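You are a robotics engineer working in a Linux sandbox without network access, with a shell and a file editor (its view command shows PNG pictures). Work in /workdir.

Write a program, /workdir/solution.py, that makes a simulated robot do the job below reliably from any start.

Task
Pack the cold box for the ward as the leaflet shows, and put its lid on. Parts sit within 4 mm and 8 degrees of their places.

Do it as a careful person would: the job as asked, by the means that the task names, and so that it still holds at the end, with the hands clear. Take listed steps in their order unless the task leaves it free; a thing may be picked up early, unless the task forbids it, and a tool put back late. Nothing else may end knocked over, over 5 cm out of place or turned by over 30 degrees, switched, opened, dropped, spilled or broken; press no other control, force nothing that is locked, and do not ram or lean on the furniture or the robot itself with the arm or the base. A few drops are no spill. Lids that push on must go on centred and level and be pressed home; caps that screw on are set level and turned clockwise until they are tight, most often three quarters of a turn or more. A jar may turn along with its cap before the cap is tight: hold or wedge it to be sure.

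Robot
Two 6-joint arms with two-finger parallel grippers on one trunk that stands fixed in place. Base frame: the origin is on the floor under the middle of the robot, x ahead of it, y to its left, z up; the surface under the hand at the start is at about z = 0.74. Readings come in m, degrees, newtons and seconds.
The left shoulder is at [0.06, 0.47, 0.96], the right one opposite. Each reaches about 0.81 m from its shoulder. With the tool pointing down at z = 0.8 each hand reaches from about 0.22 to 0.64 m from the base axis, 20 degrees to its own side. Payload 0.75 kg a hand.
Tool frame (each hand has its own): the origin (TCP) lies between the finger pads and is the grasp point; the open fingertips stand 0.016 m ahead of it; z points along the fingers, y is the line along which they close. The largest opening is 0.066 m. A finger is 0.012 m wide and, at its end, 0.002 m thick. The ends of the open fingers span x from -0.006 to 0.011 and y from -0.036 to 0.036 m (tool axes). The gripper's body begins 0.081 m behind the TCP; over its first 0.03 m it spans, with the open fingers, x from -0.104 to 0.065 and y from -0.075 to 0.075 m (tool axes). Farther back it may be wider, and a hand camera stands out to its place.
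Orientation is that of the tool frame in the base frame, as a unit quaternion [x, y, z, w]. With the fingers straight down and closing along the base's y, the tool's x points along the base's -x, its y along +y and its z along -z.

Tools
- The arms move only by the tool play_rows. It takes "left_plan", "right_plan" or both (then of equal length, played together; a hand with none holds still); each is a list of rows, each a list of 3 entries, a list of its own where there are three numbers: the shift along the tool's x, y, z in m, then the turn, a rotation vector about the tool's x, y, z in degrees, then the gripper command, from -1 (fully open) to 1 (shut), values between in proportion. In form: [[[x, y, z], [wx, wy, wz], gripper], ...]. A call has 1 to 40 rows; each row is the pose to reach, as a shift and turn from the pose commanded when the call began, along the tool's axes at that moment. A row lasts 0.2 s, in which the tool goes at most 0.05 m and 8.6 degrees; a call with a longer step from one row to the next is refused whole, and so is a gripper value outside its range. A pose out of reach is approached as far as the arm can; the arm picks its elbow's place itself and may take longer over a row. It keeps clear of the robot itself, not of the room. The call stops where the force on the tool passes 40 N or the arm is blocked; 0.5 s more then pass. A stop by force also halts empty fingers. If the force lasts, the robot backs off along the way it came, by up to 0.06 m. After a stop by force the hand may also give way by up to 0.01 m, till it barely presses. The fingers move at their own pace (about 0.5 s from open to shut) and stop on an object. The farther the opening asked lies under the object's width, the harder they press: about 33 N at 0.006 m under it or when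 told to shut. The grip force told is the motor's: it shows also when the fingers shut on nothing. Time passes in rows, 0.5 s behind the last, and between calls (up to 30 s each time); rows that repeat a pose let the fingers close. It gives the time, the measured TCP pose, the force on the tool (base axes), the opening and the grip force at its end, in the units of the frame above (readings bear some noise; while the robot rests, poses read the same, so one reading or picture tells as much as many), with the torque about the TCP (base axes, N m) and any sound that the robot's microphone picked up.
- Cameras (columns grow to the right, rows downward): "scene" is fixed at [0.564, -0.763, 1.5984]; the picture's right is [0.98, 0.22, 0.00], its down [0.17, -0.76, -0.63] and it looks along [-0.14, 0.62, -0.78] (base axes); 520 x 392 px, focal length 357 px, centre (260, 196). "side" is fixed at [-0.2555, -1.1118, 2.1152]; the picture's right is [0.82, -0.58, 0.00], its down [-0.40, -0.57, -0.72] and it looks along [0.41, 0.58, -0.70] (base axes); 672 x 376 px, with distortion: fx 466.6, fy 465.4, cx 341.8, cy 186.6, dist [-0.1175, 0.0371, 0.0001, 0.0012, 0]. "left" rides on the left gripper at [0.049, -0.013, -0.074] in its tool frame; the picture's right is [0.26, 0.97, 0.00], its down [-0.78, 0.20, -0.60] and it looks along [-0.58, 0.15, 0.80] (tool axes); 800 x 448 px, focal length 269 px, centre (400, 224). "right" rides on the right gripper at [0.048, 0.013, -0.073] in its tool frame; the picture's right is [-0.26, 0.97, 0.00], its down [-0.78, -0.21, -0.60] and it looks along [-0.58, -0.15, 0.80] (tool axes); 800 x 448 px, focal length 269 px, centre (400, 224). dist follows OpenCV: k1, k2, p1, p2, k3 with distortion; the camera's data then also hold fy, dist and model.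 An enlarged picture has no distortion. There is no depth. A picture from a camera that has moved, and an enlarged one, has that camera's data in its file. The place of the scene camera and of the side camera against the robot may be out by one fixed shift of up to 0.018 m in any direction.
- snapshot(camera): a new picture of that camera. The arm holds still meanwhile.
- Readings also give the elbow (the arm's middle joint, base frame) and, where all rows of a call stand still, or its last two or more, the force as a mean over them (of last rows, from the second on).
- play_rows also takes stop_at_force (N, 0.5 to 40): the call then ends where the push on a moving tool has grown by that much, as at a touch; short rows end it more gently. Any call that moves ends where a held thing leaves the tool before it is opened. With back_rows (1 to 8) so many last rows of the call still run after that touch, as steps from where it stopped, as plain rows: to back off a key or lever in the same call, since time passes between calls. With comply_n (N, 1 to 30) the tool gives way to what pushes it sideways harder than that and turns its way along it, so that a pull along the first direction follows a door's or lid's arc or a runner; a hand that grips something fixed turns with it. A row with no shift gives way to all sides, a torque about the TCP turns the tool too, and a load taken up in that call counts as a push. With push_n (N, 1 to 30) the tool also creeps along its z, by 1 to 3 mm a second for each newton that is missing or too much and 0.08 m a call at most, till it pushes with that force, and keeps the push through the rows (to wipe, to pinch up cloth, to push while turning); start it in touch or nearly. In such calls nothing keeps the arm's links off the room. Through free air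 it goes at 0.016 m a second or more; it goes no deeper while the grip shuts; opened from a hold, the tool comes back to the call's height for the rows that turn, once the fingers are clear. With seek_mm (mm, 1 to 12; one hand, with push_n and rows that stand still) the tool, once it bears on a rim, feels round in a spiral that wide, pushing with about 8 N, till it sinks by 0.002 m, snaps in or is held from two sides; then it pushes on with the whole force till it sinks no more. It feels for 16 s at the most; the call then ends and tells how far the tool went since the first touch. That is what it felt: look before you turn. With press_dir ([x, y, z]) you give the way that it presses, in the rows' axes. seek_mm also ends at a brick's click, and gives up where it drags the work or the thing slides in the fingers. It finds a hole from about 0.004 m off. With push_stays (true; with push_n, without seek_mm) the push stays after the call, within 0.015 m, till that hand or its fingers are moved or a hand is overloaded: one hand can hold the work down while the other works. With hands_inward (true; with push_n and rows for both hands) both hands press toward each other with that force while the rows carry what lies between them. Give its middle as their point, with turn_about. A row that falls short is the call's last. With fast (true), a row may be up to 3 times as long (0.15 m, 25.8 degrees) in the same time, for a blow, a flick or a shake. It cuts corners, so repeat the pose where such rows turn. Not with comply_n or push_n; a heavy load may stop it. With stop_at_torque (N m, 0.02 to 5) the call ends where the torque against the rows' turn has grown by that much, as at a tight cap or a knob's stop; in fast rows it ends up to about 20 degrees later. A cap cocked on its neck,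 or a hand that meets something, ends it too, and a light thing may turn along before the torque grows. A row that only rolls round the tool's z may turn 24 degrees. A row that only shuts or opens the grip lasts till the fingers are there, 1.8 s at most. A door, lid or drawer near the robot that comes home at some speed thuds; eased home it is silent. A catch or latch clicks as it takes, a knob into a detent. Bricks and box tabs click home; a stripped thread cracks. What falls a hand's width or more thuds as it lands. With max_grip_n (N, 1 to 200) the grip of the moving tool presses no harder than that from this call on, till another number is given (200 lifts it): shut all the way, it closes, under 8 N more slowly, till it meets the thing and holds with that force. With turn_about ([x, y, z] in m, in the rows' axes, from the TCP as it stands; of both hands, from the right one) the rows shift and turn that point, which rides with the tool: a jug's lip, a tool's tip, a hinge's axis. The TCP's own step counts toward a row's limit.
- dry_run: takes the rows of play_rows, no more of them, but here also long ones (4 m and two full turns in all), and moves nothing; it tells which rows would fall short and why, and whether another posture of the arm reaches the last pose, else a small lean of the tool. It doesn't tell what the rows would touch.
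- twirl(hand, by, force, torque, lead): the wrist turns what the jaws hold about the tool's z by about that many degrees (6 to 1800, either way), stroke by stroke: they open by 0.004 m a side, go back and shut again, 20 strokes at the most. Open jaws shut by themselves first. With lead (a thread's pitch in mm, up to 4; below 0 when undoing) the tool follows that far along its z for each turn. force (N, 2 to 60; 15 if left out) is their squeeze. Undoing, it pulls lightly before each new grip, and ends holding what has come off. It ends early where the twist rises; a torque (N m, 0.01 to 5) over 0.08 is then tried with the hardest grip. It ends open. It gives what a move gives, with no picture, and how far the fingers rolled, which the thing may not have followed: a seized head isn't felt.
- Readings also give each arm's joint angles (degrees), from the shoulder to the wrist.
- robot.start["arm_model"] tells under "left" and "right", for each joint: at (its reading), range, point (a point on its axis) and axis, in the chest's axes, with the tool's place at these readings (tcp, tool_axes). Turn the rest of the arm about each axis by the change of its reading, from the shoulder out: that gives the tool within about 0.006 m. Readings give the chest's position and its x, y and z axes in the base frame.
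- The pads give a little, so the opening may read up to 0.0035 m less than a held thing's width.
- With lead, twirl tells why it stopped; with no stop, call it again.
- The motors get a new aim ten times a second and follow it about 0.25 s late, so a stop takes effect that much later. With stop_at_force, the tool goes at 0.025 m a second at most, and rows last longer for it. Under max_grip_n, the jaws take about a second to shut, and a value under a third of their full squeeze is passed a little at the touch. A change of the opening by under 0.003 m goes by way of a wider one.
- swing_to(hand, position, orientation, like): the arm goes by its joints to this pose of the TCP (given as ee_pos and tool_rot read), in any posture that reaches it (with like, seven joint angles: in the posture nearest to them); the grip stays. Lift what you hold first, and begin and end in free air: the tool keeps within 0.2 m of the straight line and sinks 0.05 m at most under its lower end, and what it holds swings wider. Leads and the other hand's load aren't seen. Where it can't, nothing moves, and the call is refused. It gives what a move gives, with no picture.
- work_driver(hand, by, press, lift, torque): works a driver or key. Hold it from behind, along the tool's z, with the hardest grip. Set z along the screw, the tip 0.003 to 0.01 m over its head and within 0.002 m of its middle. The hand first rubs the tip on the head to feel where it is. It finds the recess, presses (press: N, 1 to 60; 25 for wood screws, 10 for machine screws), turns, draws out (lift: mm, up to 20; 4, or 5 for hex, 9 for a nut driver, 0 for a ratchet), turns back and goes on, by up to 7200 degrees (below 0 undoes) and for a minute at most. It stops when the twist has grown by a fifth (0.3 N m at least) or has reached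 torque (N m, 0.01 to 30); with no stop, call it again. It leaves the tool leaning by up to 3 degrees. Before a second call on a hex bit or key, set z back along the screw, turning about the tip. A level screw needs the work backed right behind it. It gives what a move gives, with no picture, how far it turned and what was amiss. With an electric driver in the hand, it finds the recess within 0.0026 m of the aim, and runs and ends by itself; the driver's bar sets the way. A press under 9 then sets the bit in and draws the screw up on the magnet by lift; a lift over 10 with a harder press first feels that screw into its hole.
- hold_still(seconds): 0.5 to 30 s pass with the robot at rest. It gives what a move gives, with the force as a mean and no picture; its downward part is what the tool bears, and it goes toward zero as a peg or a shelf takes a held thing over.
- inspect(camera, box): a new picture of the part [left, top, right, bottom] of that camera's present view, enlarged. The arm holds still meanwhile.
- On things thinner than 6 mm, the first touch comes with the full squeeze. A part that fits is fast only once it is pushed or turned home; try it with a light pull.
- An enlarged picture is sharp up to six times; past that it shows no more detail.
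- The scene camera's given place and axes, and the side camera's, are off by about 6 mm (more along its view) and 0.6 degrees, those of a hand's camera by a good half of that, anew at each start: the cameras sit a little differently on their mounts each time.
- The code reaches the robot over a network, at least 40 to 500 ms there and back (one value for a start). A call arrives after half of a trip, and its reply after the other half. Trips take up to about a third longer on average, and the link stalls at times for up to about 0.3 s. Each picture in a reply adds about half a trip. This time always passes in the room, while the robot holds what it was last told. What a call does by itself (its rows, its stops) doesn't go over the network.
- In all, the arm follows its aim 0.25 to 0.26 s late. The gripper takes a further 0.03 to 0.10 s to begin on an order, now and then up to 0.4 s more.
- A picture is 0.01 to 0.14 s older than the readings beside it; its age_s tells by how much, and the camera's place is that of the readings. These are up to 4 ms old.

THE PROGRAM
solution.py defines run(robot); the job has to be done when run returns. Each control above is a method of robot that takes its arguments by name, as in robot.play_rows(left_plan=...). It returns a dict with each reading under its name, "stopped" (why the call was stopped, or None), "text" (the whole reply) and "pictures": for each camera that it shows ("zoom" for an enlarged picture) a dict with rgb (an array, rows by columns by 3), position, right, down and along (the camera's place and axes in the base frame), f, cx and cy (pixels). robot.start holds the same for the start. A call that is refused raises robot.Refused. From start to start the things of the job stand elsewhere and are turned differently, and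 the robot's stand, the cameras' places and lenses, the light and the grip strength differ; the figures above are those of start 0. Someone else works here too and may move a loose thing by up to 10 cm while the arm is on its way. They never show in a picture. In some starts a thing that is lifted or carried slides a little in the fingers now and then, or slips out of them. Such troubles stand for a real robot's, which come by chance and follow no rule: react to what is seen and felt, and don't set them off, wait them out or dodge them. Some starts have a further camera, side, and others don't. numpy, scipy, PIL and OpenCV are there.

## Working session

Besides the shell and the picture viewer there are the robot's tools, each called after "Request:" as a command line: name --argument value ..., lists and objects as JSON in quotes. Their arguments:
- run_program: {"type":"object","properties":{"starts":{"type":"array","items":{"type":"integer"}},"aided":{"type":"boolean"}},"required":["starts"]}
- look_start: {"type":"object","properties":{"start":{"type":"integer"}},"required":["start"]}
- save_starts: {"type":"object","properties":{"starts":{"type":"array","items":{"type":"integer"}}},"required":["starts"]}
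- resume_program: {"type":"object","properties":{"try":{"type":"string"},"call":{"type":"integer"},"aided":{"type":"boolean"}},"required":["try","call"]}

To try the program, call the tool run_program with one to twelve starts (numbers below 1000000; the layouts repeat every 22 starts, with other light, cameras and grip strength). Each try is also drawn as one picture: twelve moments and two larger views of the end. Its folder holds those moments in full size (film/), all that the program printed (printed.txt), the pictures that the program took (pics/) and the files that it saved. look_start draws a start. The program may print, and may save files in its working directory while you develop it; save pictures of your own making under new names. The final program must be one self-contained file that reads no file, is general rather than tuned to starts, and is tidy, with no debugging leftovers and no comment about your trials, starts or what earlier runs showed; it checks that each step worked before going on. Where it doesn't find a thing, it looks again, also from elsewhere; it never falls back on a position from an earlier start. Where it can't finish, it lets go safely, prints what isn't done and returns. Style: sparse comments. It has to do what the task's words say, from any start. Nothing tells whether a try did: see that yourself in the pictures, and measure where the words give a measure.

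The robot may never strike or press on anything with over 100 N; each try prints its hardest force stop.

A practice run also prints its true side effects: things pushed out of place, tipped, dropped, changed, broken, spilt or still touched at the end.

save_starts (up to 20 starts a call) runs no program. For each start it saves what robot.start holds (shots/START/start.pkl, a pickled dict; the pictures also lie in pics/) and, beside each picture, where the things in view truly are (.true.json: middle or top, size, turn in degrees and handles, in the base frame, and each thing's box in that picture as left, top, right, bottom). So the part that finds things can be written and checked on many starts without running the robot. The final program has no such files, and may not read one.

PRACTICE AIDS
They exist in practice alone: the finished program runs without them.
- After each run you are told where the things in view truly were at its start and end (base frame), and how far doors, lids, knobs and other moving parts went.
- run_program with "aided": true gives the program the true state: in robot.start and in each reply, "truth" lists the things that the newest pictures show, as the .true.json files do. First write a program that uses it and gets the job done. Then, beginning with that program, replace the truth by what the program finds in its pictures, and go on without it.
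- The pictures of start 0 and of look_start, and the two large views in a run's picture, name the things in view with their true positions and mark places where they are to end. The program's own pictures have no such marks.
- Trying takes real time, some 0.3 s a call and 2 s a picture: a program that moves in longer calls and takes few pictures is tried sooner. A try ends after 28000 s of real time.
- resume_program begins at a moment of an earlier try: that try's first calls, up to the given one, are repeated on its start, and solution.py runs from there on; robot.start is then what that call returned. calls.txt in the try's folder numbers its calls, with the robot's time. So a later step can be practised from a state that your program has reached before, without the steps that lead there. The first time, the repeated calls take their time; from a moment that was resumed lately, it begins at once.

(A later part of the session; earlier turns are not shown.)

```bash
cd /workdir; wc -l runs/012*/debug.txt; head -170 runs/012_start0/debug.txt
```

```text
  1122 runs/012_start0/debug.txt
   215 runs/012_start17/debug.txt
  1337 total
 21 MOVE cold box right at [ 0.466 -0.064  0.79 ] a15 p0 c0.1 > [0.33 0.  ] tilt 0 yaw 167 t=44
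 23    box 273 0.99 [-1.0 0.8 0.5 mm 0.6 -0.3 0.0 deg]
 26   grasp err [1.1 0.1 1.7 mm 0.0 0.4 -0.1 deg]
 33    box 281 0.91 [-1.2 -1.5 0.0 mm -1.0 0.4 -0.9 deg]
 33 MOVE cool pack right at [ 0.502 -0.383  0.782] a0 p-7 c1.8  t=79
 35    part cool pack 73 0.97 [2.9 0.2 1.6 mm -0.5 -0.5 -0.4 deg]
 37   grasp err [0.5 0.3 -0.2 mm 0.2 0.1 -0.1 deg]
 40    load 85 0.96 vs first [0.7 -0.4 -0.9 mm -0.2 0.5 0.3 deg] open 16.0
 42    load 37 0.43 vs first [2.2 0.4 -1.5 mm 0.2 -1.5 3.4 deg] open 15.9
 42    load 59 0.65 vs first [8.8 0.4 2.0 mm 0.0 -8.4 4.3 deg] open 15.9
 42    box 95 0.99 [-0.1 1.8 -0.3 mm 0.2 -0.3 -0.1 deg]
 44    load 35 0.42 vs first [0.5 -0.1 -1.8 mm -0.0 0.0 3.7 deg] open 15.9
 44    load 39 0.50 vs first [4.2 0.0 -1.9 mm -0.1 -3.0 8.5 deg] open 15.9
 44    box 173 1.00 [-0.2 0.3 0.1 mm -0.0 -0.2 0.0 deg]
 44   miss [-4.6 0.6 61.4 mm -0.2 0.6 0.1 deg] TRUE centre in box [ 75.   0. 110.] yaw 4 tilt 1
 46    load 30 0.47 vs first [0.0 0.3 -1.6 mm 0.2 0.3 3.2 deg] open 15.9
 46    load 40 0.70 vs first [-0.7 -0.3 -3.3 mm -0.1 1.6 4.2 deg] open 15.9
 46    box 162 0.99 [0.2 -0.1 -0.1 mm 0.0 0.0 0.0 deg]
 46   miss [-2.0 -1.1 59.9 mm -0.2 -0.9 3.6 deg] TRUE centre in box [ 77.  -2. 111.] yaw 4 tilt 1
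 48    load 22 0.61 vs first [0.5 -0.1 -0.1 mm -0.0 -0.4 0.2 deg] open 15.9
 48    load 78 0.85 vs first [13.1 -0.8 9.3 mm -1.0 -14.9 -0.0 deg] open 15.9
 48    box 169 1.00 [-0.3 -0.1 0.2 mm 0.0 -0.0 -0.1 deg]
 48   miss [-11.8 1.3 69.6 mm 0.9 14.8 0.3 deg] TRUE centre in box [ 80.   0. 111.] yaw 0 tilt 0
 49   miss [-8.0 -0.3 42.8 mm -0.2 0.6 -0.8 deg] 
 51    load 10 0.45 vs first [-0.3 -0.1 0.2 mm 0.0 0.1 0.0 deg] open 16.0
 51    load 30 0.52 vs first [2.0 -0.3 -6.5 mm -0.1 0.1 -0.6 deg] open 16.0
 51    box 143 0.99 [0.6 -0.7 -1.2 mm -1.1 -0.6 -0.1 deg]
 51   miss [2.0 -4.4 9.7 mm -0.2 0.2 -0.1 deg] TRUE centre in box [79. -3. 53.] yaw 0 tilt 1
 55    box 201 1.00 [-1.0 0.7 1.4 mm 0.7 0.7 0.1 deg]
 55  SEATED cool pack False [-0.0 0.0 0.0 mm -0.0 -0.0 0.0 deg] TRUE centre in box [80. -3. 53.] yaw 0 tilt 0
 55 MOVE cool pack right at [ 0.501 -0.538  0.777] a0 p-7 c2.2  t=117
 57    part cool pack 63 0.83 [5.5 1.7 1.5 mm -0.4 -5.4 -0.2 deg]
 59   grasp err [0.3 0.7 0.9 mm -0.2 -0.2 0.0 deg]
 62    load 46 0.51 vs first [-0.1 0.1 -0.2 mm 0.0 0.2 -0.3 deg] open 16.0
 62    load 45 0.49 vs first [7.3 -0.0 3.6 mm -0.1 -7.7 -0.2 deg] open 16.0
 64    load 44 0.49 vs first [-2.1 -0.3 -0.1 mm -0.2 1.8 -0.5 deg] open 16.0
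 64    load 61 0.69 vs first [-4.9 -0.0 -2.7 mm 0.1 5.5 -0.3 deg] open 16.0
 64    box 114 0.77 [0.7 -1.1 0.0 mm 0.1 -0.2 0.0 deg]
 66    load 43 0.48 vs first [0.6 0.0 0.3 mm 0.1 -0.4 -0.0 deg] open 16.0
 66    load 66 0.73 vs first [-4.2 0.8 -2.1 mm 0.6 5.0 -0.0 deg] open 16.0
 66    box 81 0.83 [-0.3 0.6 -0.6 mm 0.3 -0.3 0.2 deg]
 66   miss [-8.0 -5.1 85.7 mm -1.9 6.3 -0.8 deg] TRUE centre in box [-82.  -4. 136.] yaw 0 tilt 5
 68    load 73 0.80 vs first [-1.0 1.0 0.1 mm 0.7 0.8 -0.4 deg] open 16.3
 68    box 96 0.92 [-0.0 -1.0 -0.3 mm -0.5 0.0 -0.1 deg]
 68   miss [-8.4 -5.7 85.6 mm -1.1 2.0 -0.5 deg] TRUE centre in box [-85.  -5. 137.] yaw 0 tilt 1
 69    STOPPED stopped in row 3 (right hand): the force on the tool passed its limit at 42 N (the readings are from after the stop); the commanded pose is now the measured one
 70    load 73 0.80 vs first [-1.8 1.1 -0.1 mm 0.8 1.5 -0.5 deg] open 16.3
 70    box 94 0.90 [0.3 0.2 0.5 mm 0.1 0.0 -0.1 deg]
 70   miss [-8.7 -5.6 85.5 mm -1.1 2.5 -0.4 deg] TRUE centre in box [-85.  -5. 137.] yaw 0 tilt 2
 71    STOPPED stopped in row 13 (right hand): the force on the tool passed its limit at 42 N (the readings are from after the stop); the commanded pose is now the measured one
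 71   miss [-8.5 -8.0 86.2 mm -3.2 2.0 -0.2 deg] 
 72    load 63 0.68 vs first [-1.7 1.2 -0.1 mm 0.7 1.5 -0.7 deg] open 16.8
 72    load 66 0.69 vs first [-1.5 0.7 -1.3 mm 0.5 2.1 -0.8 deg] open 16.8
 72    box 97 0.90 [-0.0 -0.1 0.2 mm -0.1 0.0 0.1 deg]
 72   miss [-9.8 -8.0 85.9 mm -3.1 1.8 -0.2 deg] TRUE centre in box [-87.  -5. 137.] yaw 0 tilt 1
 75    load 67 0.73 vs first [-2.3 1.2 -0.1 mm 0.7 2.0 -0.8 deg] open 16.4
 75    box 99 0.92 [0.0 -0.4 -0.4 mm -0.0 0.0 0.1 deg]
 75   miss [-9.5 -8.2 85.7 mm -2.3 1.5 -0.5 deg] TRUE centre in box [-87.  -6. 137.] yaw 0 tilt 1
 76    STOPPED stopped in row 5 (right hand): the force on the tool passed its limit at 40 N (the readings are from after the stop); the commanded pose is now the measured one
 77    load 69 0.73 vs first [-3.4 1.4 -0.0 mm 0.8 3.0 -1.2 deg] open 16.4
 77    box 101 0.93 [-0.1 0.3 0.3 mm 0.1 0.2 -0.0 deg]
 77   miss [-9.5 -8.1 85.6 mm -2.7 2.3 -0.4 deg] TRUE centre in box [-86.  -7. 137.] yaw 0 tilt 2
 79    load 72 0.77 vs first [-3.7 1.5 -0.0 mm 0.9 3.2 -1.3 deg] open 16.4
 79    box 97 0.89 [-0.4 -0.2 -0.5 mm -0.1 -0.1 0.0 deg]
 79   miss [-8.9 -8.0 85.6 mm -2.3 1.8 0.0 deg] TRUE centre in box [-86.  -7. 137.] yaw 1 tilt 2
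 80    STOPPED stopped in row 9 (right hand): the force on the tool passed its limit at 45 N (the readings are from after the stop); the commanded pose is now the measured one
 80   miss [-8.7 -9.6 86.4 mm -3.5 2.0 -0.3 deg] 
 81    load 57 0.61 vs first [-2.8 0.6 1.2 mm 0.3 1.8 -1.5 deg] open 16.4
 81    load 60 0.68 vs first [-2.3 0.5 -1.7 mm 0.4 3.0 -1.4 deg] open 16.4
 81    box 98 0.89 [0.5 0.4 0.5 mm 0.1 -0.0 0.1 deg]
 81   miss [-10.2 -9.6 86.0 mm -3.5 1.9 -0.3 deg] TRUE centre in box [-87.  -7. 137.] yaw 1 tilt 1
 84    load 67 0.71 vs first [-3.6 1.6 -0.2 mm 0.9 3.1 -1.3 deg] open 16.3
 84    box 105 0.93 [-0.4 -0.2 -0.0 mm 0.1 0.2 -0.1 deg]
 84   miss [-8.6 -10.3 85.1 mm -3.1 1.4 0.2 deg] TRUE centre in box [-86.  -8. 137.] yaw 1 tilt 1
 85    STOPPED stopped in row 5 (right hand): the force on the tool passed its limit at 40 N (the readings are from after the stop); the commanded pose is now the measured one
 86    load 69 0.73 vs first [-3.7 1.5 -0.2 mm 0.8 3.2 -1.2 deg] open 16.4
 86    box 102 0.90 [0.4 0.1 0.2 mm 0.0 0.0 -0.0 deg]
 86   miss [-8.3 -9.8 85.1 mm -3.1 1.4 0.4 deg] TRUE centre in box [-86.  -8. 137.] yaw 1 tilt 1
 88    load 71 0.75 vs first [-3.6 1.5 -0.2 mm 0.8 3.1 -1.0 deg] open 16.4
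 88    box 102 0.91 [-0.5 -0.2 -0.5 mm -0.2 -0.1 -0.1 deg]
 88   miss [-8.1 -9.9 85.4 mm -2.6 1.7 0.5 deg] TRUE centre in box [-86.  -8. 137.] yaw 1 tilt 2
 89    STOPPED stopped in row 9 (right hand): the force on the tool passed its limit at 41 N (the readings are from after the stop); the commanded pose is now the measured one
 89   miss [-6.9 -10.4 85.8 mm -3.3 1.9 0.1 deg] 
 90    load 63 0.67 vs first [-3.0 1.5 -0.3 mm 0.8 2.7 -0.7 deg] open 16.7
 90    load 63 0.70 vs first [-2.9 0.4 -1.6 mm 0.4 3.6 -0.9 deg] open 16.7
 90    box 106 0.92 [0.4 0.1 0.4 mm 0.1 -0.0 0.0 deg]
 90   miss [-7.7 -11.6 84.3 mm -3.7 2.3 0.1 deg] TRUE centre in box [-86.  -8. 137.] yaw 1 tilt 1
 93    load 64 0.74 vs first [-0.2 -0.0 0.3 mm 0.1 0.1 0.2 deg] open 16.3
 93    box 107 0.91 [-0.5 0.2 0.0 mm 0.2 0.1 0.1 deg]
 93   miss [-7.8 -11.6 83.9 mm -2.9 1.3 0.0 deg] TRUE centre in box [-85.  -9. 137.] yaw 1 tilt 0
 95    load 72 0.77 vs first [-0.9 1.3 1.2 mm 0.8 -0.0 0.3 deg] open 16.3
 95    box 109 0.96 [-0.1 -0.4 -0.6 mm -0.3 -0.1 -0.1 deg]
 95   miss [-7.7 -10.3 85.2 mm -2.0 1.4 0.3 deg] TRUE centre in box [-85.  -9. 137.] yaw 1 tilt 1
 96    STOPPED stopped in row 4 (right hand): the force on the tool passed its limit at 40 N (the readings are from after the stop); the commanded pose is now the measured one
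 97    load 76 0.80 vs first [-1.1 1.2 1.4 mm 0.8 0.1 0.5 deg] open 16.3
 97    box 100 0.89 [0.6 0.6 0.4 mm -0.1 0.0 -0.1 deg]
 97   miss [-7.4 -9.8 86.2 mm -2.2 1.8 0.6 deg] TRUE centre in box [-85.  -8. 138.] yaw 1 tilt 2
 98    STOPPED stopped in row 13 (right hand): the force on the tool passed its limit at 40 N (the readings are from after the stop); the commanded pose is now the measured one
 98   miss [-8.9 -15.4 86.1 mm -4.4 2.1 -0.1 deg] 
 99    load 54 0.64 vs first [0.8 0.8 -0.6 mm 0.5 -0.4 0.5 deg] open 16.6
 99    load 54 0.69 vs first [1.0 0.5 -1.1 mm 0.5 -0.5 0.5 deg] open 16.6
 99    box 117 0.94 [-0.4 0.1 0.7 mm 0.5 0.2 0.1 deg]
 99   miss [-10.3 -14.6 85.6 mm -4.9 1.8 -0.2 deg] TRUE centre in box [-87. -10. 137.] yaw 1 tilt 0
102    load 67 0.71 vs first [-0.7 1.2 1.2 mm 0.7 -0.1 0.8 deg] open 16.5
102    box 118 0.94 [0.1 -0.2 -0.7 mm -0.2 0.0 0.0 deg]
102   miss [-9.3 -14.6 85.2 mm -3.2 1.5 0.5 deg] TRUE centre in box [-87. -12. 137.] yaw 1 tilt 1
103    STOPPED stopped in row 5 (right hand): the force on the tool passed its limit at 40 N (the readings are from after the stop); the commanded pose is now the measured one
104    load 62 0.70 vs first [-0.6 0.4 0.1 mm 0.4 0.5 0.7 deg] open 16.7
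104    box 116 0.93 [0.1 0.3 0.1 mm -0.0 -0.1 -0.1 deg]
104   miss [-7.3 -13.5 84.2 mm -3.5 2.4 0.7 deg] TRUE centre in box [-84. -10. 137.] yaw 1 tilt 2
106    load 59 0.68 vs first [-0.7 -0.2 0.2 mm 0.1 0.7 0.8 deg] open 16.4
106    load 68 0.69 vs first [-1.2 1.1 2.0 mm 0.7 0.3 1.0 deg] open 16.4
106    box 108 0.91 [-0.1 -0.1 -0.3 mm -0.1 -0.0 0.0 deg]
106   miss [-6.4 -10.5 84.0 mm -2.7 1.6 0.3 deg] TRUE centre in box [-84.  -7. 137.] yaw 1 tilt 1
107    STOPPED stopped in row 9 (right hand): the force on the tool passed its limit at 42 N (the readings are from after the stop); the commanded pose is now the measured one
107   miss [-5.5 -11.4 84.7 mm -3.7 1.4 -0.3 deg] 
108    load 60 0.67 vs first [0.1 0.4 -0.1 mm 0.3 0.1 1.1 deg] open 16.4
108    load 60 0.68 vs first [0.1 0.2 -0.2 mm 0.3 0.1 1.2 deg] open 16.4
108    box 116 0.92 [0.4 0.3 0.5 mm 0.2 -0.0 -0.1 deg]
108   miss [-7.0 -11.5 84.2 mm -3.8 1.4 -0.3 deg] TRUE centre in box [-86.  -8. 137.] yaw 1 tilt 0
111    load 61 0.70 vs first [-0.4 0.1 0.7 mm 0.2 0.3 1.2 deg] open 16.1
111    box 107 0.91 [-0.2 -0.2 -0.7 mm -0.2 -0.0 0.0 deg]
111   miss [-6.6 -11.4 84.7 mm -2.6 1.0 0.6 deg] TRUE centre in box [-85.  -9. 137.] yaw 1 tilt 0
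113    load 62 0.70 vs first [-0.7 0.1 0.4 mm 0.3 0.6 1.1 deg] open 16.2
113    load 67 0.71 vs first [-1.2 1.3 2.0 mm 0.8 0.3 1.2 deg] open 16.2
113    box 104 0.90 [-0.4 -0.2 -0.4 mm -0.0 -0.0 -0.1 deg]
113   miss [-6.8 -10.3 86.0 mm -2.5 1.7 0.7 deg] TRUE centre in box [-85.  -8. 137.] yaw 1 tilt 1
114    STOPPED stopped in row 2 (right hand): the force on the tool passed its limit at 40 N (the readings are from after the stop); the commanded pose is now the measured one
115    load 77 0.80 vs first [0.1 0.5 0.1 mm 0.5 -0.1 0.2 deg] open 16.2
115    box 101 0.88 [0.6 0.3 0.7 mm 0.0 -0.0 -0.0 deg]
115   miss [-6.8 -9.6 86.4 mm -2.0 1.7 0.9 deg] TRUE centre in box [-85.  -8. 137.] yaw 1 tilt 1
116    STOPPED stopped in row 13 (right hand): the force on the tool passed its limit at 40 N (the readings are from after the stop); the commanded pose is now the measured one
116   miss [-8.1 -14.7 87.1 mm -4.5 2.0 0.0 deg] 
117    load 56 0.60 vs first [1.8 0.3 -1.5 mm 0.2 -0.6 0.3 deg] open 17.1
117    load 55 0.60 vs first [2.0 0.1 -2.2 mm 0.1 -0.7 0.4 deg] open 17.1
117    box 119 0.92 [-0.1 0.4 0.6 mm 0.3 0.1 0.1 deg]
117   miss [-9.6 -14.1 86.3 mm -4.7 1.9 0.0 deg] TRUE centre in box [-87. -10. 137.] yaw 1 tilt 0
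121    load 91 0.99 vs first [1.5 -0.4 -0.6 mm -0.1 -1.1 1.4 deg] open 16.5
123   down [-0.2 -1.0 -3.3 mm -0.2 0.1 0.2 deg]
126 MOVE cool pack right at [ 0.5   -0.537  0.775] a0 p-7 c2.2  t=217
128    part cool pack 42 0.58 [10.0 -0.5 -0.7 mm 0.3 -5.0 1.1 deg]
132 MOVE cool pack right at [ 0.502 -0.533  0.775] a0 p-7 c2.2  t=227
134    part cool pack 45 0.60 [5.4 1.7 -0.1 mm 1.1 -4.3 0.1 deg]
136 MOVE cool pack right at [ 0.502 -0.531  0.779] a0 p-7 c2.2  t=236
138    part cool pack 57 0.74 [2.6 -0.9 0.2 mm -1.0 -2.3 0.5 deg]
140   grasp err [-0.7 0.2 -1.3 mm 0.4 -0.2 0.1 deg]
143    load 46 0.52 vs first [-1.5 -0.0 -0.0 mm -0.1 1.4 0.0 deg] open 15.9
143    load 50 0.56 vs first [6.0 0.3 3.3 mm -0.0 -6.2 0.1 deg] open 15.9
145    load 49 0.55 vs first [-0.1 -0.3 -0.3 mm -0.2 0.2 1.2 deg] open 15.9
145    load 55 0.61 vs first [-6.5 0.3 -3.3 mm 0.4 7.1 0.1 deg] open 15.9
145    box 146 0.94 [-0.2 -0.6 -0.4 mm -0.4 0.1 -0.2 deg]
147    load 53 0.60 vs first [-0.1 0.3 -0.2 mm 0.2 0.3 0.8 deg] open 16.0
147    load 69 0.76 vs first [-4.8 1.2 -2.7 mm 0.9 5.6 0.9 deg] open 16.0
147    box 82 0.86 [-0.1 0.6 -0.4 mm 0.5 -0.4 0.1 deg]
147   miss [-9.9 -1.9 85.9 mm -1.6 6.9 0.2 deg] TRUE centre in box [-85.  -1. 136.] yaw 0 tilt 6
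149    load 72 0.78 vs first [1.2 0.5 0.2 mm 0.5 -0.9 0.8 deg] open 16.6
149    box 94 0.89 [-0.0 -0.8 -0.4 mm -0.5 -0.0 0.0 deg]
149   miss [-10.8 -5.6 85.9 mm -1.9 0.5 0.3 deg] TRUE centre in box [-89.  -4. 137.] yaw 0 tilt 0
150    STOPPED stopped in row 4 (right hand): the force on the tool passed its limit at 42 N (the readings are from after the stop); the commanded pose is now the measured one
151    load 71 0.75 vs first [-0.2 1.0 1.9 mm 0.6 0.2 0.6 deg] open 16.5
151    box 94 0.90 [0.6 0.3 0.3 mm -0.1 0.1 -0.1 deg]
151   miss [-11.0 -5.8 85.0 mm -1.6 2.1 0.4 deg] TRUE centre in box [-88.  -4. 137.] yaw 0 tilt 2
152    STOPPED stopped in row 13 (right hand): the force on the tool passed its limit at 42 N (the readings are from after the stop); the commanded pose is now the measured one
152   miss [-10.4 -8.0 85.6 mm -3.0 2.0 -0.2 deg] 
153    load 64 0.70 vs first [0.1 0.2 0.3 mm 0.2 0.8 0.8 deg] open 16.5
153    box 103 0.93 [-0.3 -0.5 0.2 mm 0.0 -0.1 0.0 deg]
153   miss [-11.2 -8.8 84.0 mm -3.5 2.6 -0.1 deg] TRUE centre in box [-89.  -5. 137.] yaw 0 tilt 2
156    load 71 0.81 vs first [-1.0 1.2 0.8 mm 0.6 0.8 1.0 deg] open 16.5
156    box 99 0.91 [-0.2 0.3 -0.3 mm 0.2 0.1 0.1 deg]
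156   miss [-11.7 -7.9 83.6 mm -2.3 1.2 0.2 deg] TRUE centre in box [-89.  -7. 137.] yaw 1 tilt 1
```

```bash
cd /workdir && wc -l src/*.py dev/rec.py && cat src/a_geom.py src/b_vision.py
```

```text
  172 src/a_geom.py
  236 src/b_vision.py
  222 src/c_parts.py
  323 src/d_arm.py
  148 src/e_scene.py
  261 src/f_plan.py
  320 src/g_job.py
   86 dev/rec.py
 1768 total
"""Packs the cold box as its leaflet shows: cool packs, insert, vials, logger, lid."""
import functools
import itertools

import cv2
import numpy as np
from scipy.spatial import ConvexHull
from scipy.spatial.transform import Rotation

TABLE = 0.74
UP = np.array([0.0, 0.0, 1.0])
norm = np.linalg.norm


# ---------------------------------------------------------------- geometry

def pose(p=(0, 0, 0), R=None):
    T = np.eye(4)
    T[:3, 3] = p
    if R is not None:
        T[:3, :3] = R
    return T


def rot(axis, deg):
    c, s = np.cos(np.radians(deg)), np.sin(np.radians(deg))
    i, j = {"x": (1, 2), "y": (2, 0), "z": (0, 1)}[axis]
    T = np.zeros(np.shape(deg) + (4, 4)) + np.eye(4)
    T[..., i, i] = T[..., j, j] = c
    T[..., j, i], T[..., i, j] = s, -s
    return T


def at(x, y, z, yaw=0.0):
    return pose((x, y, z)) @ rot("z", yaw)


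def inv(T):
    return pose(-T[:3, :3].T @ T[:3, 3], T[:3, :3].T)


def xf(T, P):
    if T.ndim > 2:
        return np.asarray(P) @ T[..., :3, :3].swapaxes(-1, -2) + T[..., None, :3, 3]
    return np.asarray(P) @ T[:3, :3].T + T[:3, 3]


def expm(w):
    return cv2.Rodrigues(np.asarray(w, float))[0]


def logm(R):
    return Rotation.from_matrix(R).as_rotvec()


def shifted(T, d):
    T = T.copy()
    T[..., :3, 3] += d
    return T


def raised(T, dz):
    return shifted(T, np.multiply.outer(dz, UP))


def backed(T, d):
    return shifted(T, -d * T[..., :3, 2])


def blend(A, B, t):
    return pose(A[:3, 3] + t * (B[:3, 3] - A[:3, 3]), expm(t * logm(B[:3, :3] @ A[:3, :3].T)) @ A[:3, :3])


def gap(A, B):
    """Distance in m and angle in degrees between two poses."""
    return norm(A[:3, 3] - B[:3, 3]), np.degrees(norm(logm(A[:3, :3] @ B[:3, :3].T)))


def yaw_of(T):
    return np.degrees(np.arctan2(T[1, 0] - T[0, 1], T[0, 0] + T[1, 1]))


def tilt_of(T):
    return np.degrees(np.arccos(np.clip(T[..., 2, 2], -1, 1)))


def wrap(deg):
    return (deg + 180) % 360 - 180


def unit(v):
    return v / np.maximum(norm(v, axis=-1, keepdims=True), 1e-12)


def turned(T, point, a, b):
    """A pose turned about one of its own points, so that its direction a comes to lie along b."""
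    a = T[:3, :3] @ a
    R = expm(unit(np.cross(a, b)) * np.arccos(np.clip(a @ b, -1, 1))) @ T[:3, :3]
    return pose(xf(T, point) - R @ point, R)


def ring(r, z, n=40, x=0.0, y=0.0):
    a = np.arange(n) * 2 * np.pi / n
    return np.stack([x + r * np.cos(a), y + r * np.sin(a), np.full(n, z)], 1)


def rounded(hx, hy, r, z, x=0.0, y=0.0, n=5):
    out = []
    for k, (sx, sy) in enumerate([(1, 1), (-1, 1), (-1, -1), (1, -1)]):
        a = np.radians(90 * k + np.linspace(0, 90, n))
        out.append(np.stack([x + sx * (hx - r) + r * np.cos(a), y + sy * (hy - r) + r * np.sin(a), np.full(n, z)], 1))
    return np.vstack(out)


def corners(lo, hi):
    return np.array(list(itertools.product(*zip(lo, hi))), float)


def filleted(hx, hy, z0, z1, r, fillet):
    layers = []
    for a in np.radians([0, 30, 60, 90]):
        inset, rise = fillet * (1 - np.sin(a)), fillet * (1 - np.cos(a))
        layers += [rounded(hx - inset, hy - inset, max(r - inset, 1e-5), z) for z in (z0 + rise, z1 - rise)]
    return np.vstack(layers)


def planes(P):
    """Half-spaces n.x + d <= 0 of the convex hull of the points."""
    return np.unique(ConvexHull(P).equations.round(6), axis=0)


def prism(hx, hy, z0, z1, r=0.0, x=0.0, y=0.0, n=5):
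    return np.vstack([rounded(hx, hy, max(r, 1e-5), z, x, y, n) for z in (z0, z1)])


def drum(r, z0, z1):
    return np.vstack([ring(r, z0), ring(r, z1)])


def lattice(C, counts):
    """Points on the faces of a solid with eight corners."""
    t = np.stack(np.meshgrid(*[np.linspace(0, 1, n) for n in counts], indexing="ij"), -1).reshape(-1, 3)
    t = t[((t == 0) | (t == 1)).any(1)]
    return np.where(corners((0, 0, 0), (1, 1, 1)) > 0, t[:, None], 1 - t[:, None]).prod(2) @ C


def distance(P, slabs):
    """Signed distance from points to upright slabs (hx, hy, z0, z1, corner radius, x, y)."""
    hx, hy, z0, z1, r, x, y = slabs.T
    dx, dy = np.abs(P[:, :1] - x) - hx + r, np.abs(P[:, 1:2] - y) - hy + r
    dz = np.maximum(z0 - P[:, 2:], P[:, 2:] - z1)
    flat = np.hypot(np.maximum(dx, 0), np.maximum(dy, 0)) + np.minimum(np.maximum(dx, dy), 0) - r
    return (np.hypot(np.maximum(flat, 0), np.maximum(dz, 0)) + np.minimum(np.maximum(flat, dz), 0)).min(1)


def moved(T, solids, grow=0.0):
    M = inv(T)
    return [S @ M - [0, 0, 0, grow] for S in solids]


def hidden(eye, P, solids, skip=0.0015):
    """Whether the sight line from the eye to each point passes through a solid."""
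    out = np.zeros(len(P), bool)
    D = P - eye
    end = 1 - skip / norm(D, axis=1)
    for S in solids:
        a, b = S[:, :3] @ eye + S[:, 3], D @ S[:, :3].T
        t = -a / np.where(np.abs(b) < 1e-12, 1e-12, b)
        enter = np.maximum(np.where(b < 0, t, 0).max(1), 0)
        leave = np.minimum(np.where(b >= 0, t, 1).min(1), end)
        out |= enter < leave
    return out


# ---------------------------------------------------------------- pictures

# Each colour is a stretch in the plane of log(R/G) and log(B/G), with its width.
COLOURS = {
    "blue": ((-0.12, 0.29), (-0.62, 0.52), 0.065),
    "cyan": ((-0.30, 0.10), (-0.72, 0.22), 0.035),
    "board": ((-0.19, 0.15), (-0.33, 0.21), 0.035),
    "yellow": ((0.08, -0.48), (0.19, -1.5), 0.09),
    "orange": ((0.23, -0.29), (0.6, -0.9), 0.1),
    "grey": ((-0.02, 0.02), (0.05, -0.04), 0.07),
}
BRIGHT = ("cyan", "yellow", "orange")
SHADES = {"foam": (0.0, 0.8), "dark": (0.0, 0.58), "black": (0.0, 0.42), "white": (0.55, 9.0)}


def chroma(rgb):
    L = np.log(rgb + 6.0)
    return L[..., 0] - L[..., 1], L[..., 2] - L[..., 1]


def white_point(rgb):
    """Tint and brightness of the grey surfaces in a picture."""
    x = rgb[::4, ::4].reshape(-1, 3).astype(np.float32)
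    c = np.stack(chroma(x), 1)
    ok = (x.max(1) > 90) & (x.max(1) < 245) & (np.abs(c).max(1) < 0.25)
    if ok.sum() < 50:
        return np.array([0.0, -0.05, 150.0])
    return np.append(np.median(c[ok], 0), np.median(x[ok, 1]))


class View:
    def __init__(self, pic, T=None, white=None, blockers=()):
        self.rgb = np.asarray(pic["rgb"], np.float32)
        self.f, self.c = pic["f"], np.array([pic["cx"], pic["cy"]]) - 0.5
        self.T = camera_pose(pic) if T is None else T
        self.white = white_point(self.rgb) if white is None else white
        self.blockers = list(blockers)
        self.size = np.array(self.rgb.shape[1::-1])
        self.smooth = cv2.GaussianBlur(self.rgb, (0, 0), 0.7)
        self.maps = {}

    @property
    def eye(self):
        return self.T[:3, 3]

    def project(self, P):
        Q = (np.asarray(P) - self.eye) @ self.T[:3, :3]
        return self.c + self.f * Q[..., :2] / np.maximum(Q[..., 2:], 1e-3)

    def depth(self, P):
        return (np.asarray(P) - self.eye) @ self.T[:3, 2]

    def rays(self, uv):
        d = (np.asarray(uv, float) - self.c) / self.f
        return np.concatenate([d, np.ones_like(d[..., :1])], -1) @ self.T[:3, :3].T

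    def on_plane(self, uv, z):
        d = self.rays(uv)
        return self.eye + d * (z - self.eye[2]) / np.minimum(d[..., 2:], -1e-3)

    def inside(self, P, margin=3):
        uv = self.project(P)
        return (self.depth(P) > 0.02) & ((uv > margin) & (uv < self.size - 1 - margin)).all(-1)

    def sees(self, P, others=()):
        return self.inside(P) & ~hidden(self.eye, P, self.blockers + list(others))

    def likeness(self, rgb, name):
        """How much pixels look like one of the colours named, allowing for channels that are burnt out."""
        out = [self.nearness(rgb, n) for n in name.split("|")]
        out += [self.nearness(rgb * (1 + np.clip(rgb - 225, 0, 25) / 80), n) for n in name.split("|") if n in BRIGHT]
        return np.max(out, 0)

    def nearness(self, rgb, name):
        u, v = chroma(rgb)
        a, b, width = COLOURS.get(name, COLOURS["grey"])
        u, v, du, dv = u - self.white[0] - a[0], v - self.white[1] - a[1], b[0] - a[0], b[1] - a[1]
        t = np.clip((u * du + v * dv) / (du * du + dv * dv), 0, 1)
        light = rgb.max(-1) / self.white[2]
        if name in SHADES:
            width = width + 3.0 / (rgb[..., 1] + 6)
        p = np.exp(-((u - t * du) ** 2 + (v - t * dv) ** 2) / (2 * width ** 2))
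        lo, hi = SHADES.get(name, (0.2, 9.0))
        return p * np.clip((light - lo) / 0.1 + 1, 0, 1) * np.clip((hi - light) / 0.1, 0, 1)

    def colour(self, name):
        if name not in self.maps:
            self.maps[name] = self.likeness(self.smooth, name).astype(np.float32)
        return self.maps[name]


def camera_pose(pic):
    U, _, V = np.linalg.svd(np.stack([pic["right"], pic["down"], pic["along"]], 1))
    return pose(pic["position"], U @ V)


def sample(image, uv):
    uv = np.asarray(uv, np.float32)
    flat = uv.reshape(-1, uv.shape[-2], 2)
    out = cv2.remap(image, flat, None, cv2.INTER_LINEAR, borderMode=cv2.BORDER_REPLICATE)
    return out.reshape(uv.shape[:-1] + image.shape[2:])


# ---------------------------------------------------------------- fitting shapes to edges

class Edge:
    """The outline of a convex part, or a closed curve on a face (counter-clockwise about its normal)."""

    def __init__(self, points, inner, outer=None, normal=None, line=False, shade=0, extra=False, keep=None):
        self.points, self.inner, self.outer = np.asarray(points, float), inner, outer
        self.normal = None if normal is None else np.broadcast_to(np.asarray(normal, float), self.points.shape)
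        self.line, self.shade, self.extra, self.keep = line, shade, extra, keep

    def samples(self, view, T, spacing):
        """Points in the part's frame, their pixels and the outward normals in the picture."""
        W = xf(T, self.points)
        uv = view.project(W)
        if self.normal is None:
            order = cv2.convexHull(uv.astype(np.float32), returnPoints=False).ravel()[::-1]
        else:
            order = np.arange(len(W))
        after = np.roll(order, -1)
        run = np.concatenate([[0], np.cumsum(np.minimum(norm(uv[after] - uv[order], axis=1), 1500))])
        count = int(np.clip(run[-1] / spacing, 12, 220))
        s = (np.arange(count) + 0.5) * run[-1] / count
        k = np.clip(np.searchsorted(run, s) - 1, 0, len(order) - 1)
        t = ((s - run[k]) / np.maximum(run[k + 1] - run[k], 1e-9))[:, None]
        A, B = self.points[order[k]], self.points[after[k]]
        P = A + t * (B - A)
        d = unit(uv[after[k]] - uv[order[k]])
        ok = (view.depth(W[order[k]]) > 0.005) & (view.depth(W[after[k]]) > 0.005)
        if self.normal is not None:
            facing = (unit(view.eye - xf(T, P)) * (self.normal[order[k]] @ T[:3, :3].T)).sum(1)
            ok &= facing > 0.15
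        if self.keep:
            ok &= self.keep(P)
        return P[ok], view.project(xf(T, P[ok])), np.stack([-d[ok, 1], d[ok, 0]], 1)


class Shape:
    def __init__(self, edges, solids, centre):
        self.edges, self.solids, self.centre = edges, solids, np.asarray(centre, float)


def find_steps(view, edge, uv, n, reach):
    """Offset along each normal at which the picture shows this edge, and how clearly."""
    s = np.arange(-reach - 4, reach + 5.0)
    C = sample(view.smooth, uv[:, None] + s[:, None] * n[:, None])
    u, v = chroma(C)
    if edge.line:
        peak = cv2.GaussianBlur((C[..., 0] + C[..., 1]) / 2 - C[..., 2], (0, 0), 1.2, sigmaY=1e-3)[:, 3:-3]
        strength = np.maximum(peak[:, 1:-1], 0)
        score = np.clip(strength / 30, 0, 1) * np.clip((view.white[1] - v[:, 4:-4]) / 0.3, 0, 1)
    else:
        peak = norm(C[:, 4:-2] - C[:, 2:-4], axis=2)
        strength = peak[:, 1:-1]
        like = view.likeness(C, edge.inner)
        score = np.maximum(like[:, 2:-6], like[:, 1:-7])
        if edge.outer:
            score = score * view.likeness(C[:, 7:-1], edge.outer)
        elif not edge.shade:
            score = score * (1 - 0.9 * np.minimum(like[:, 8:], like[:, 6:-2]))
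        if edge.shade:
            grey = C.mean(2)
            score = score * np.clip(edge.shade * (grey[:, 2:-6] - grey[:, 6:-2]) / (0.1 * grey[:, 4:-4] + 4), 0, 1)
        else:
            score = score * np.sqrt(np.clip(strength / (0.25 * C[:, 4:-4].mean(2) + 8), 0, 1))
        if edge.inner in COLOURS:
            strength = strength * np.hypot(u[:, 5:-3] - u[:, 3:-5], v[:, 5:-3] - v[:, 3:-5])
    a, b, c = peak[:, :-2], peak[:, 1:-1], peak[:, 2:]
    score = score * ((b >= a) & (b > c))
    rank = score * np.sqrt(strength) * np.exp(-0.5 * (s[4:-4] / (0.9 * reach)) ** 2)
    i, j = np.arange(len(uv)), rank.argmax(1)
    a, b, c = a[i, j], b[i, j], c[i, j]
    return s[4 + j] + np.clip(0.5 * (a - c) / np.minimum(a - 2 * b + c, -1e-6), -1, 1), score[i, j]


def measure(view, shape, T, reach, others=(), spacing=4):
    """Visible edge points of a shape, where the picture shows them, their normals and weights."""
    solids = moved(T, shape.solids, -0.0006) + list(others)
    out = []
    for edge in shape.edges:
        P, uv, n = edge.samples(view, T, spacing)
        ok = view.sees(xf(T, P), solids)
        if ok.any():
            P, uv, n = P[ok], uv[ok], n[ok]
            offset, score = find_steps(view, edge, uv, n, reach)
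            ok = (score > 0.2) | (not edge.extra)
            out.append((P[ok], (uv + offset[:, None] * n)[ok], n[ok], 1.0 * (score[ok] > 0.2)))
    if not out:
        return np.zeros((0, 3)), np.zeros((0, 2)), np.zeros((0, 2)), np.zeros(0)
    return tuple(np.concatenate(x) for x in zip(*out))


class Fit:
    def __init__(self, T, count, share, info):
        self.T, self.count, self.share, self.info = T, count, share, info
        self.merit = count * share ** 2

    def good(self, share=0.5, count=25):
        return self.share >= share and self.count >= count


def spread(shift, height, tilt, yaw):
    """Information matrix of a pose that is known within so many m and degrees."""
    return np.diag(1 / np.array([shift, shift, height, *np.radians([tilt, tilt, yaw])]) ** 2)


def fit(views, shape, T, info, others=(), doubt=0.008, prior=None):
    """Pose of a shape that suits its edges in the views and a prior belief; T may be off by doubt."""
    prior = T if prior is None else prior
    count, share, H = 0, 0.0, info
    widest = max(doubt * v.f / max(v.depth(xf(T, shape.centre)), 0.05) for v in views)
    for reach in [r for r in (40, 27, 18, 12, 8) if r < 1.25 * widest] + [5, 3, 3]:
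        found = [(v,) + measure(v, shape, T, reach, others) for v in views]
        for _ in range(4):
            centre = xf(T, shape.centre)
            e = np.concatenate([centre - xf(prior, shape.centre), logm(T[:3, :3] @ prior[:3, :3].T)])
            H, g, count, total = info.copy(), -info @ e, 0, 0
            for view, P, target, n, w in found:
                W = xf(T, P)
                uv = view.project(W)
                r = (n * (target - uv)).sum(1)
                dz = -(n * (uv - view.c)).sum(1, keepdims=True)
                G = np.hstack([n * view.f, dz]) @ view.T[:3, :3].T / view.depth(W)[:, None]
                J = np.hstack([G, np.cross(W - centre, G)])
                k = w / (1 + (r / (0.3 * reach)) ** 2) ** 2 / (0.5 * reach) ** 2
                H, g = H + (J.T * k) @ J, g + J.T @ (k * r)
                count, total = count + int(((np.abs(r) < 1.3) & (w > 0)).sum()), total + len(r)
            d = np.linalg.solve(H, g)
            R = expm(d[3:]) @ T[:3, :3]
            T = pose(centre + d[:3] - R @ shape.centre, R)
            share = count / max(total, 1)
    return Fit(T, count, share, H - info)
```

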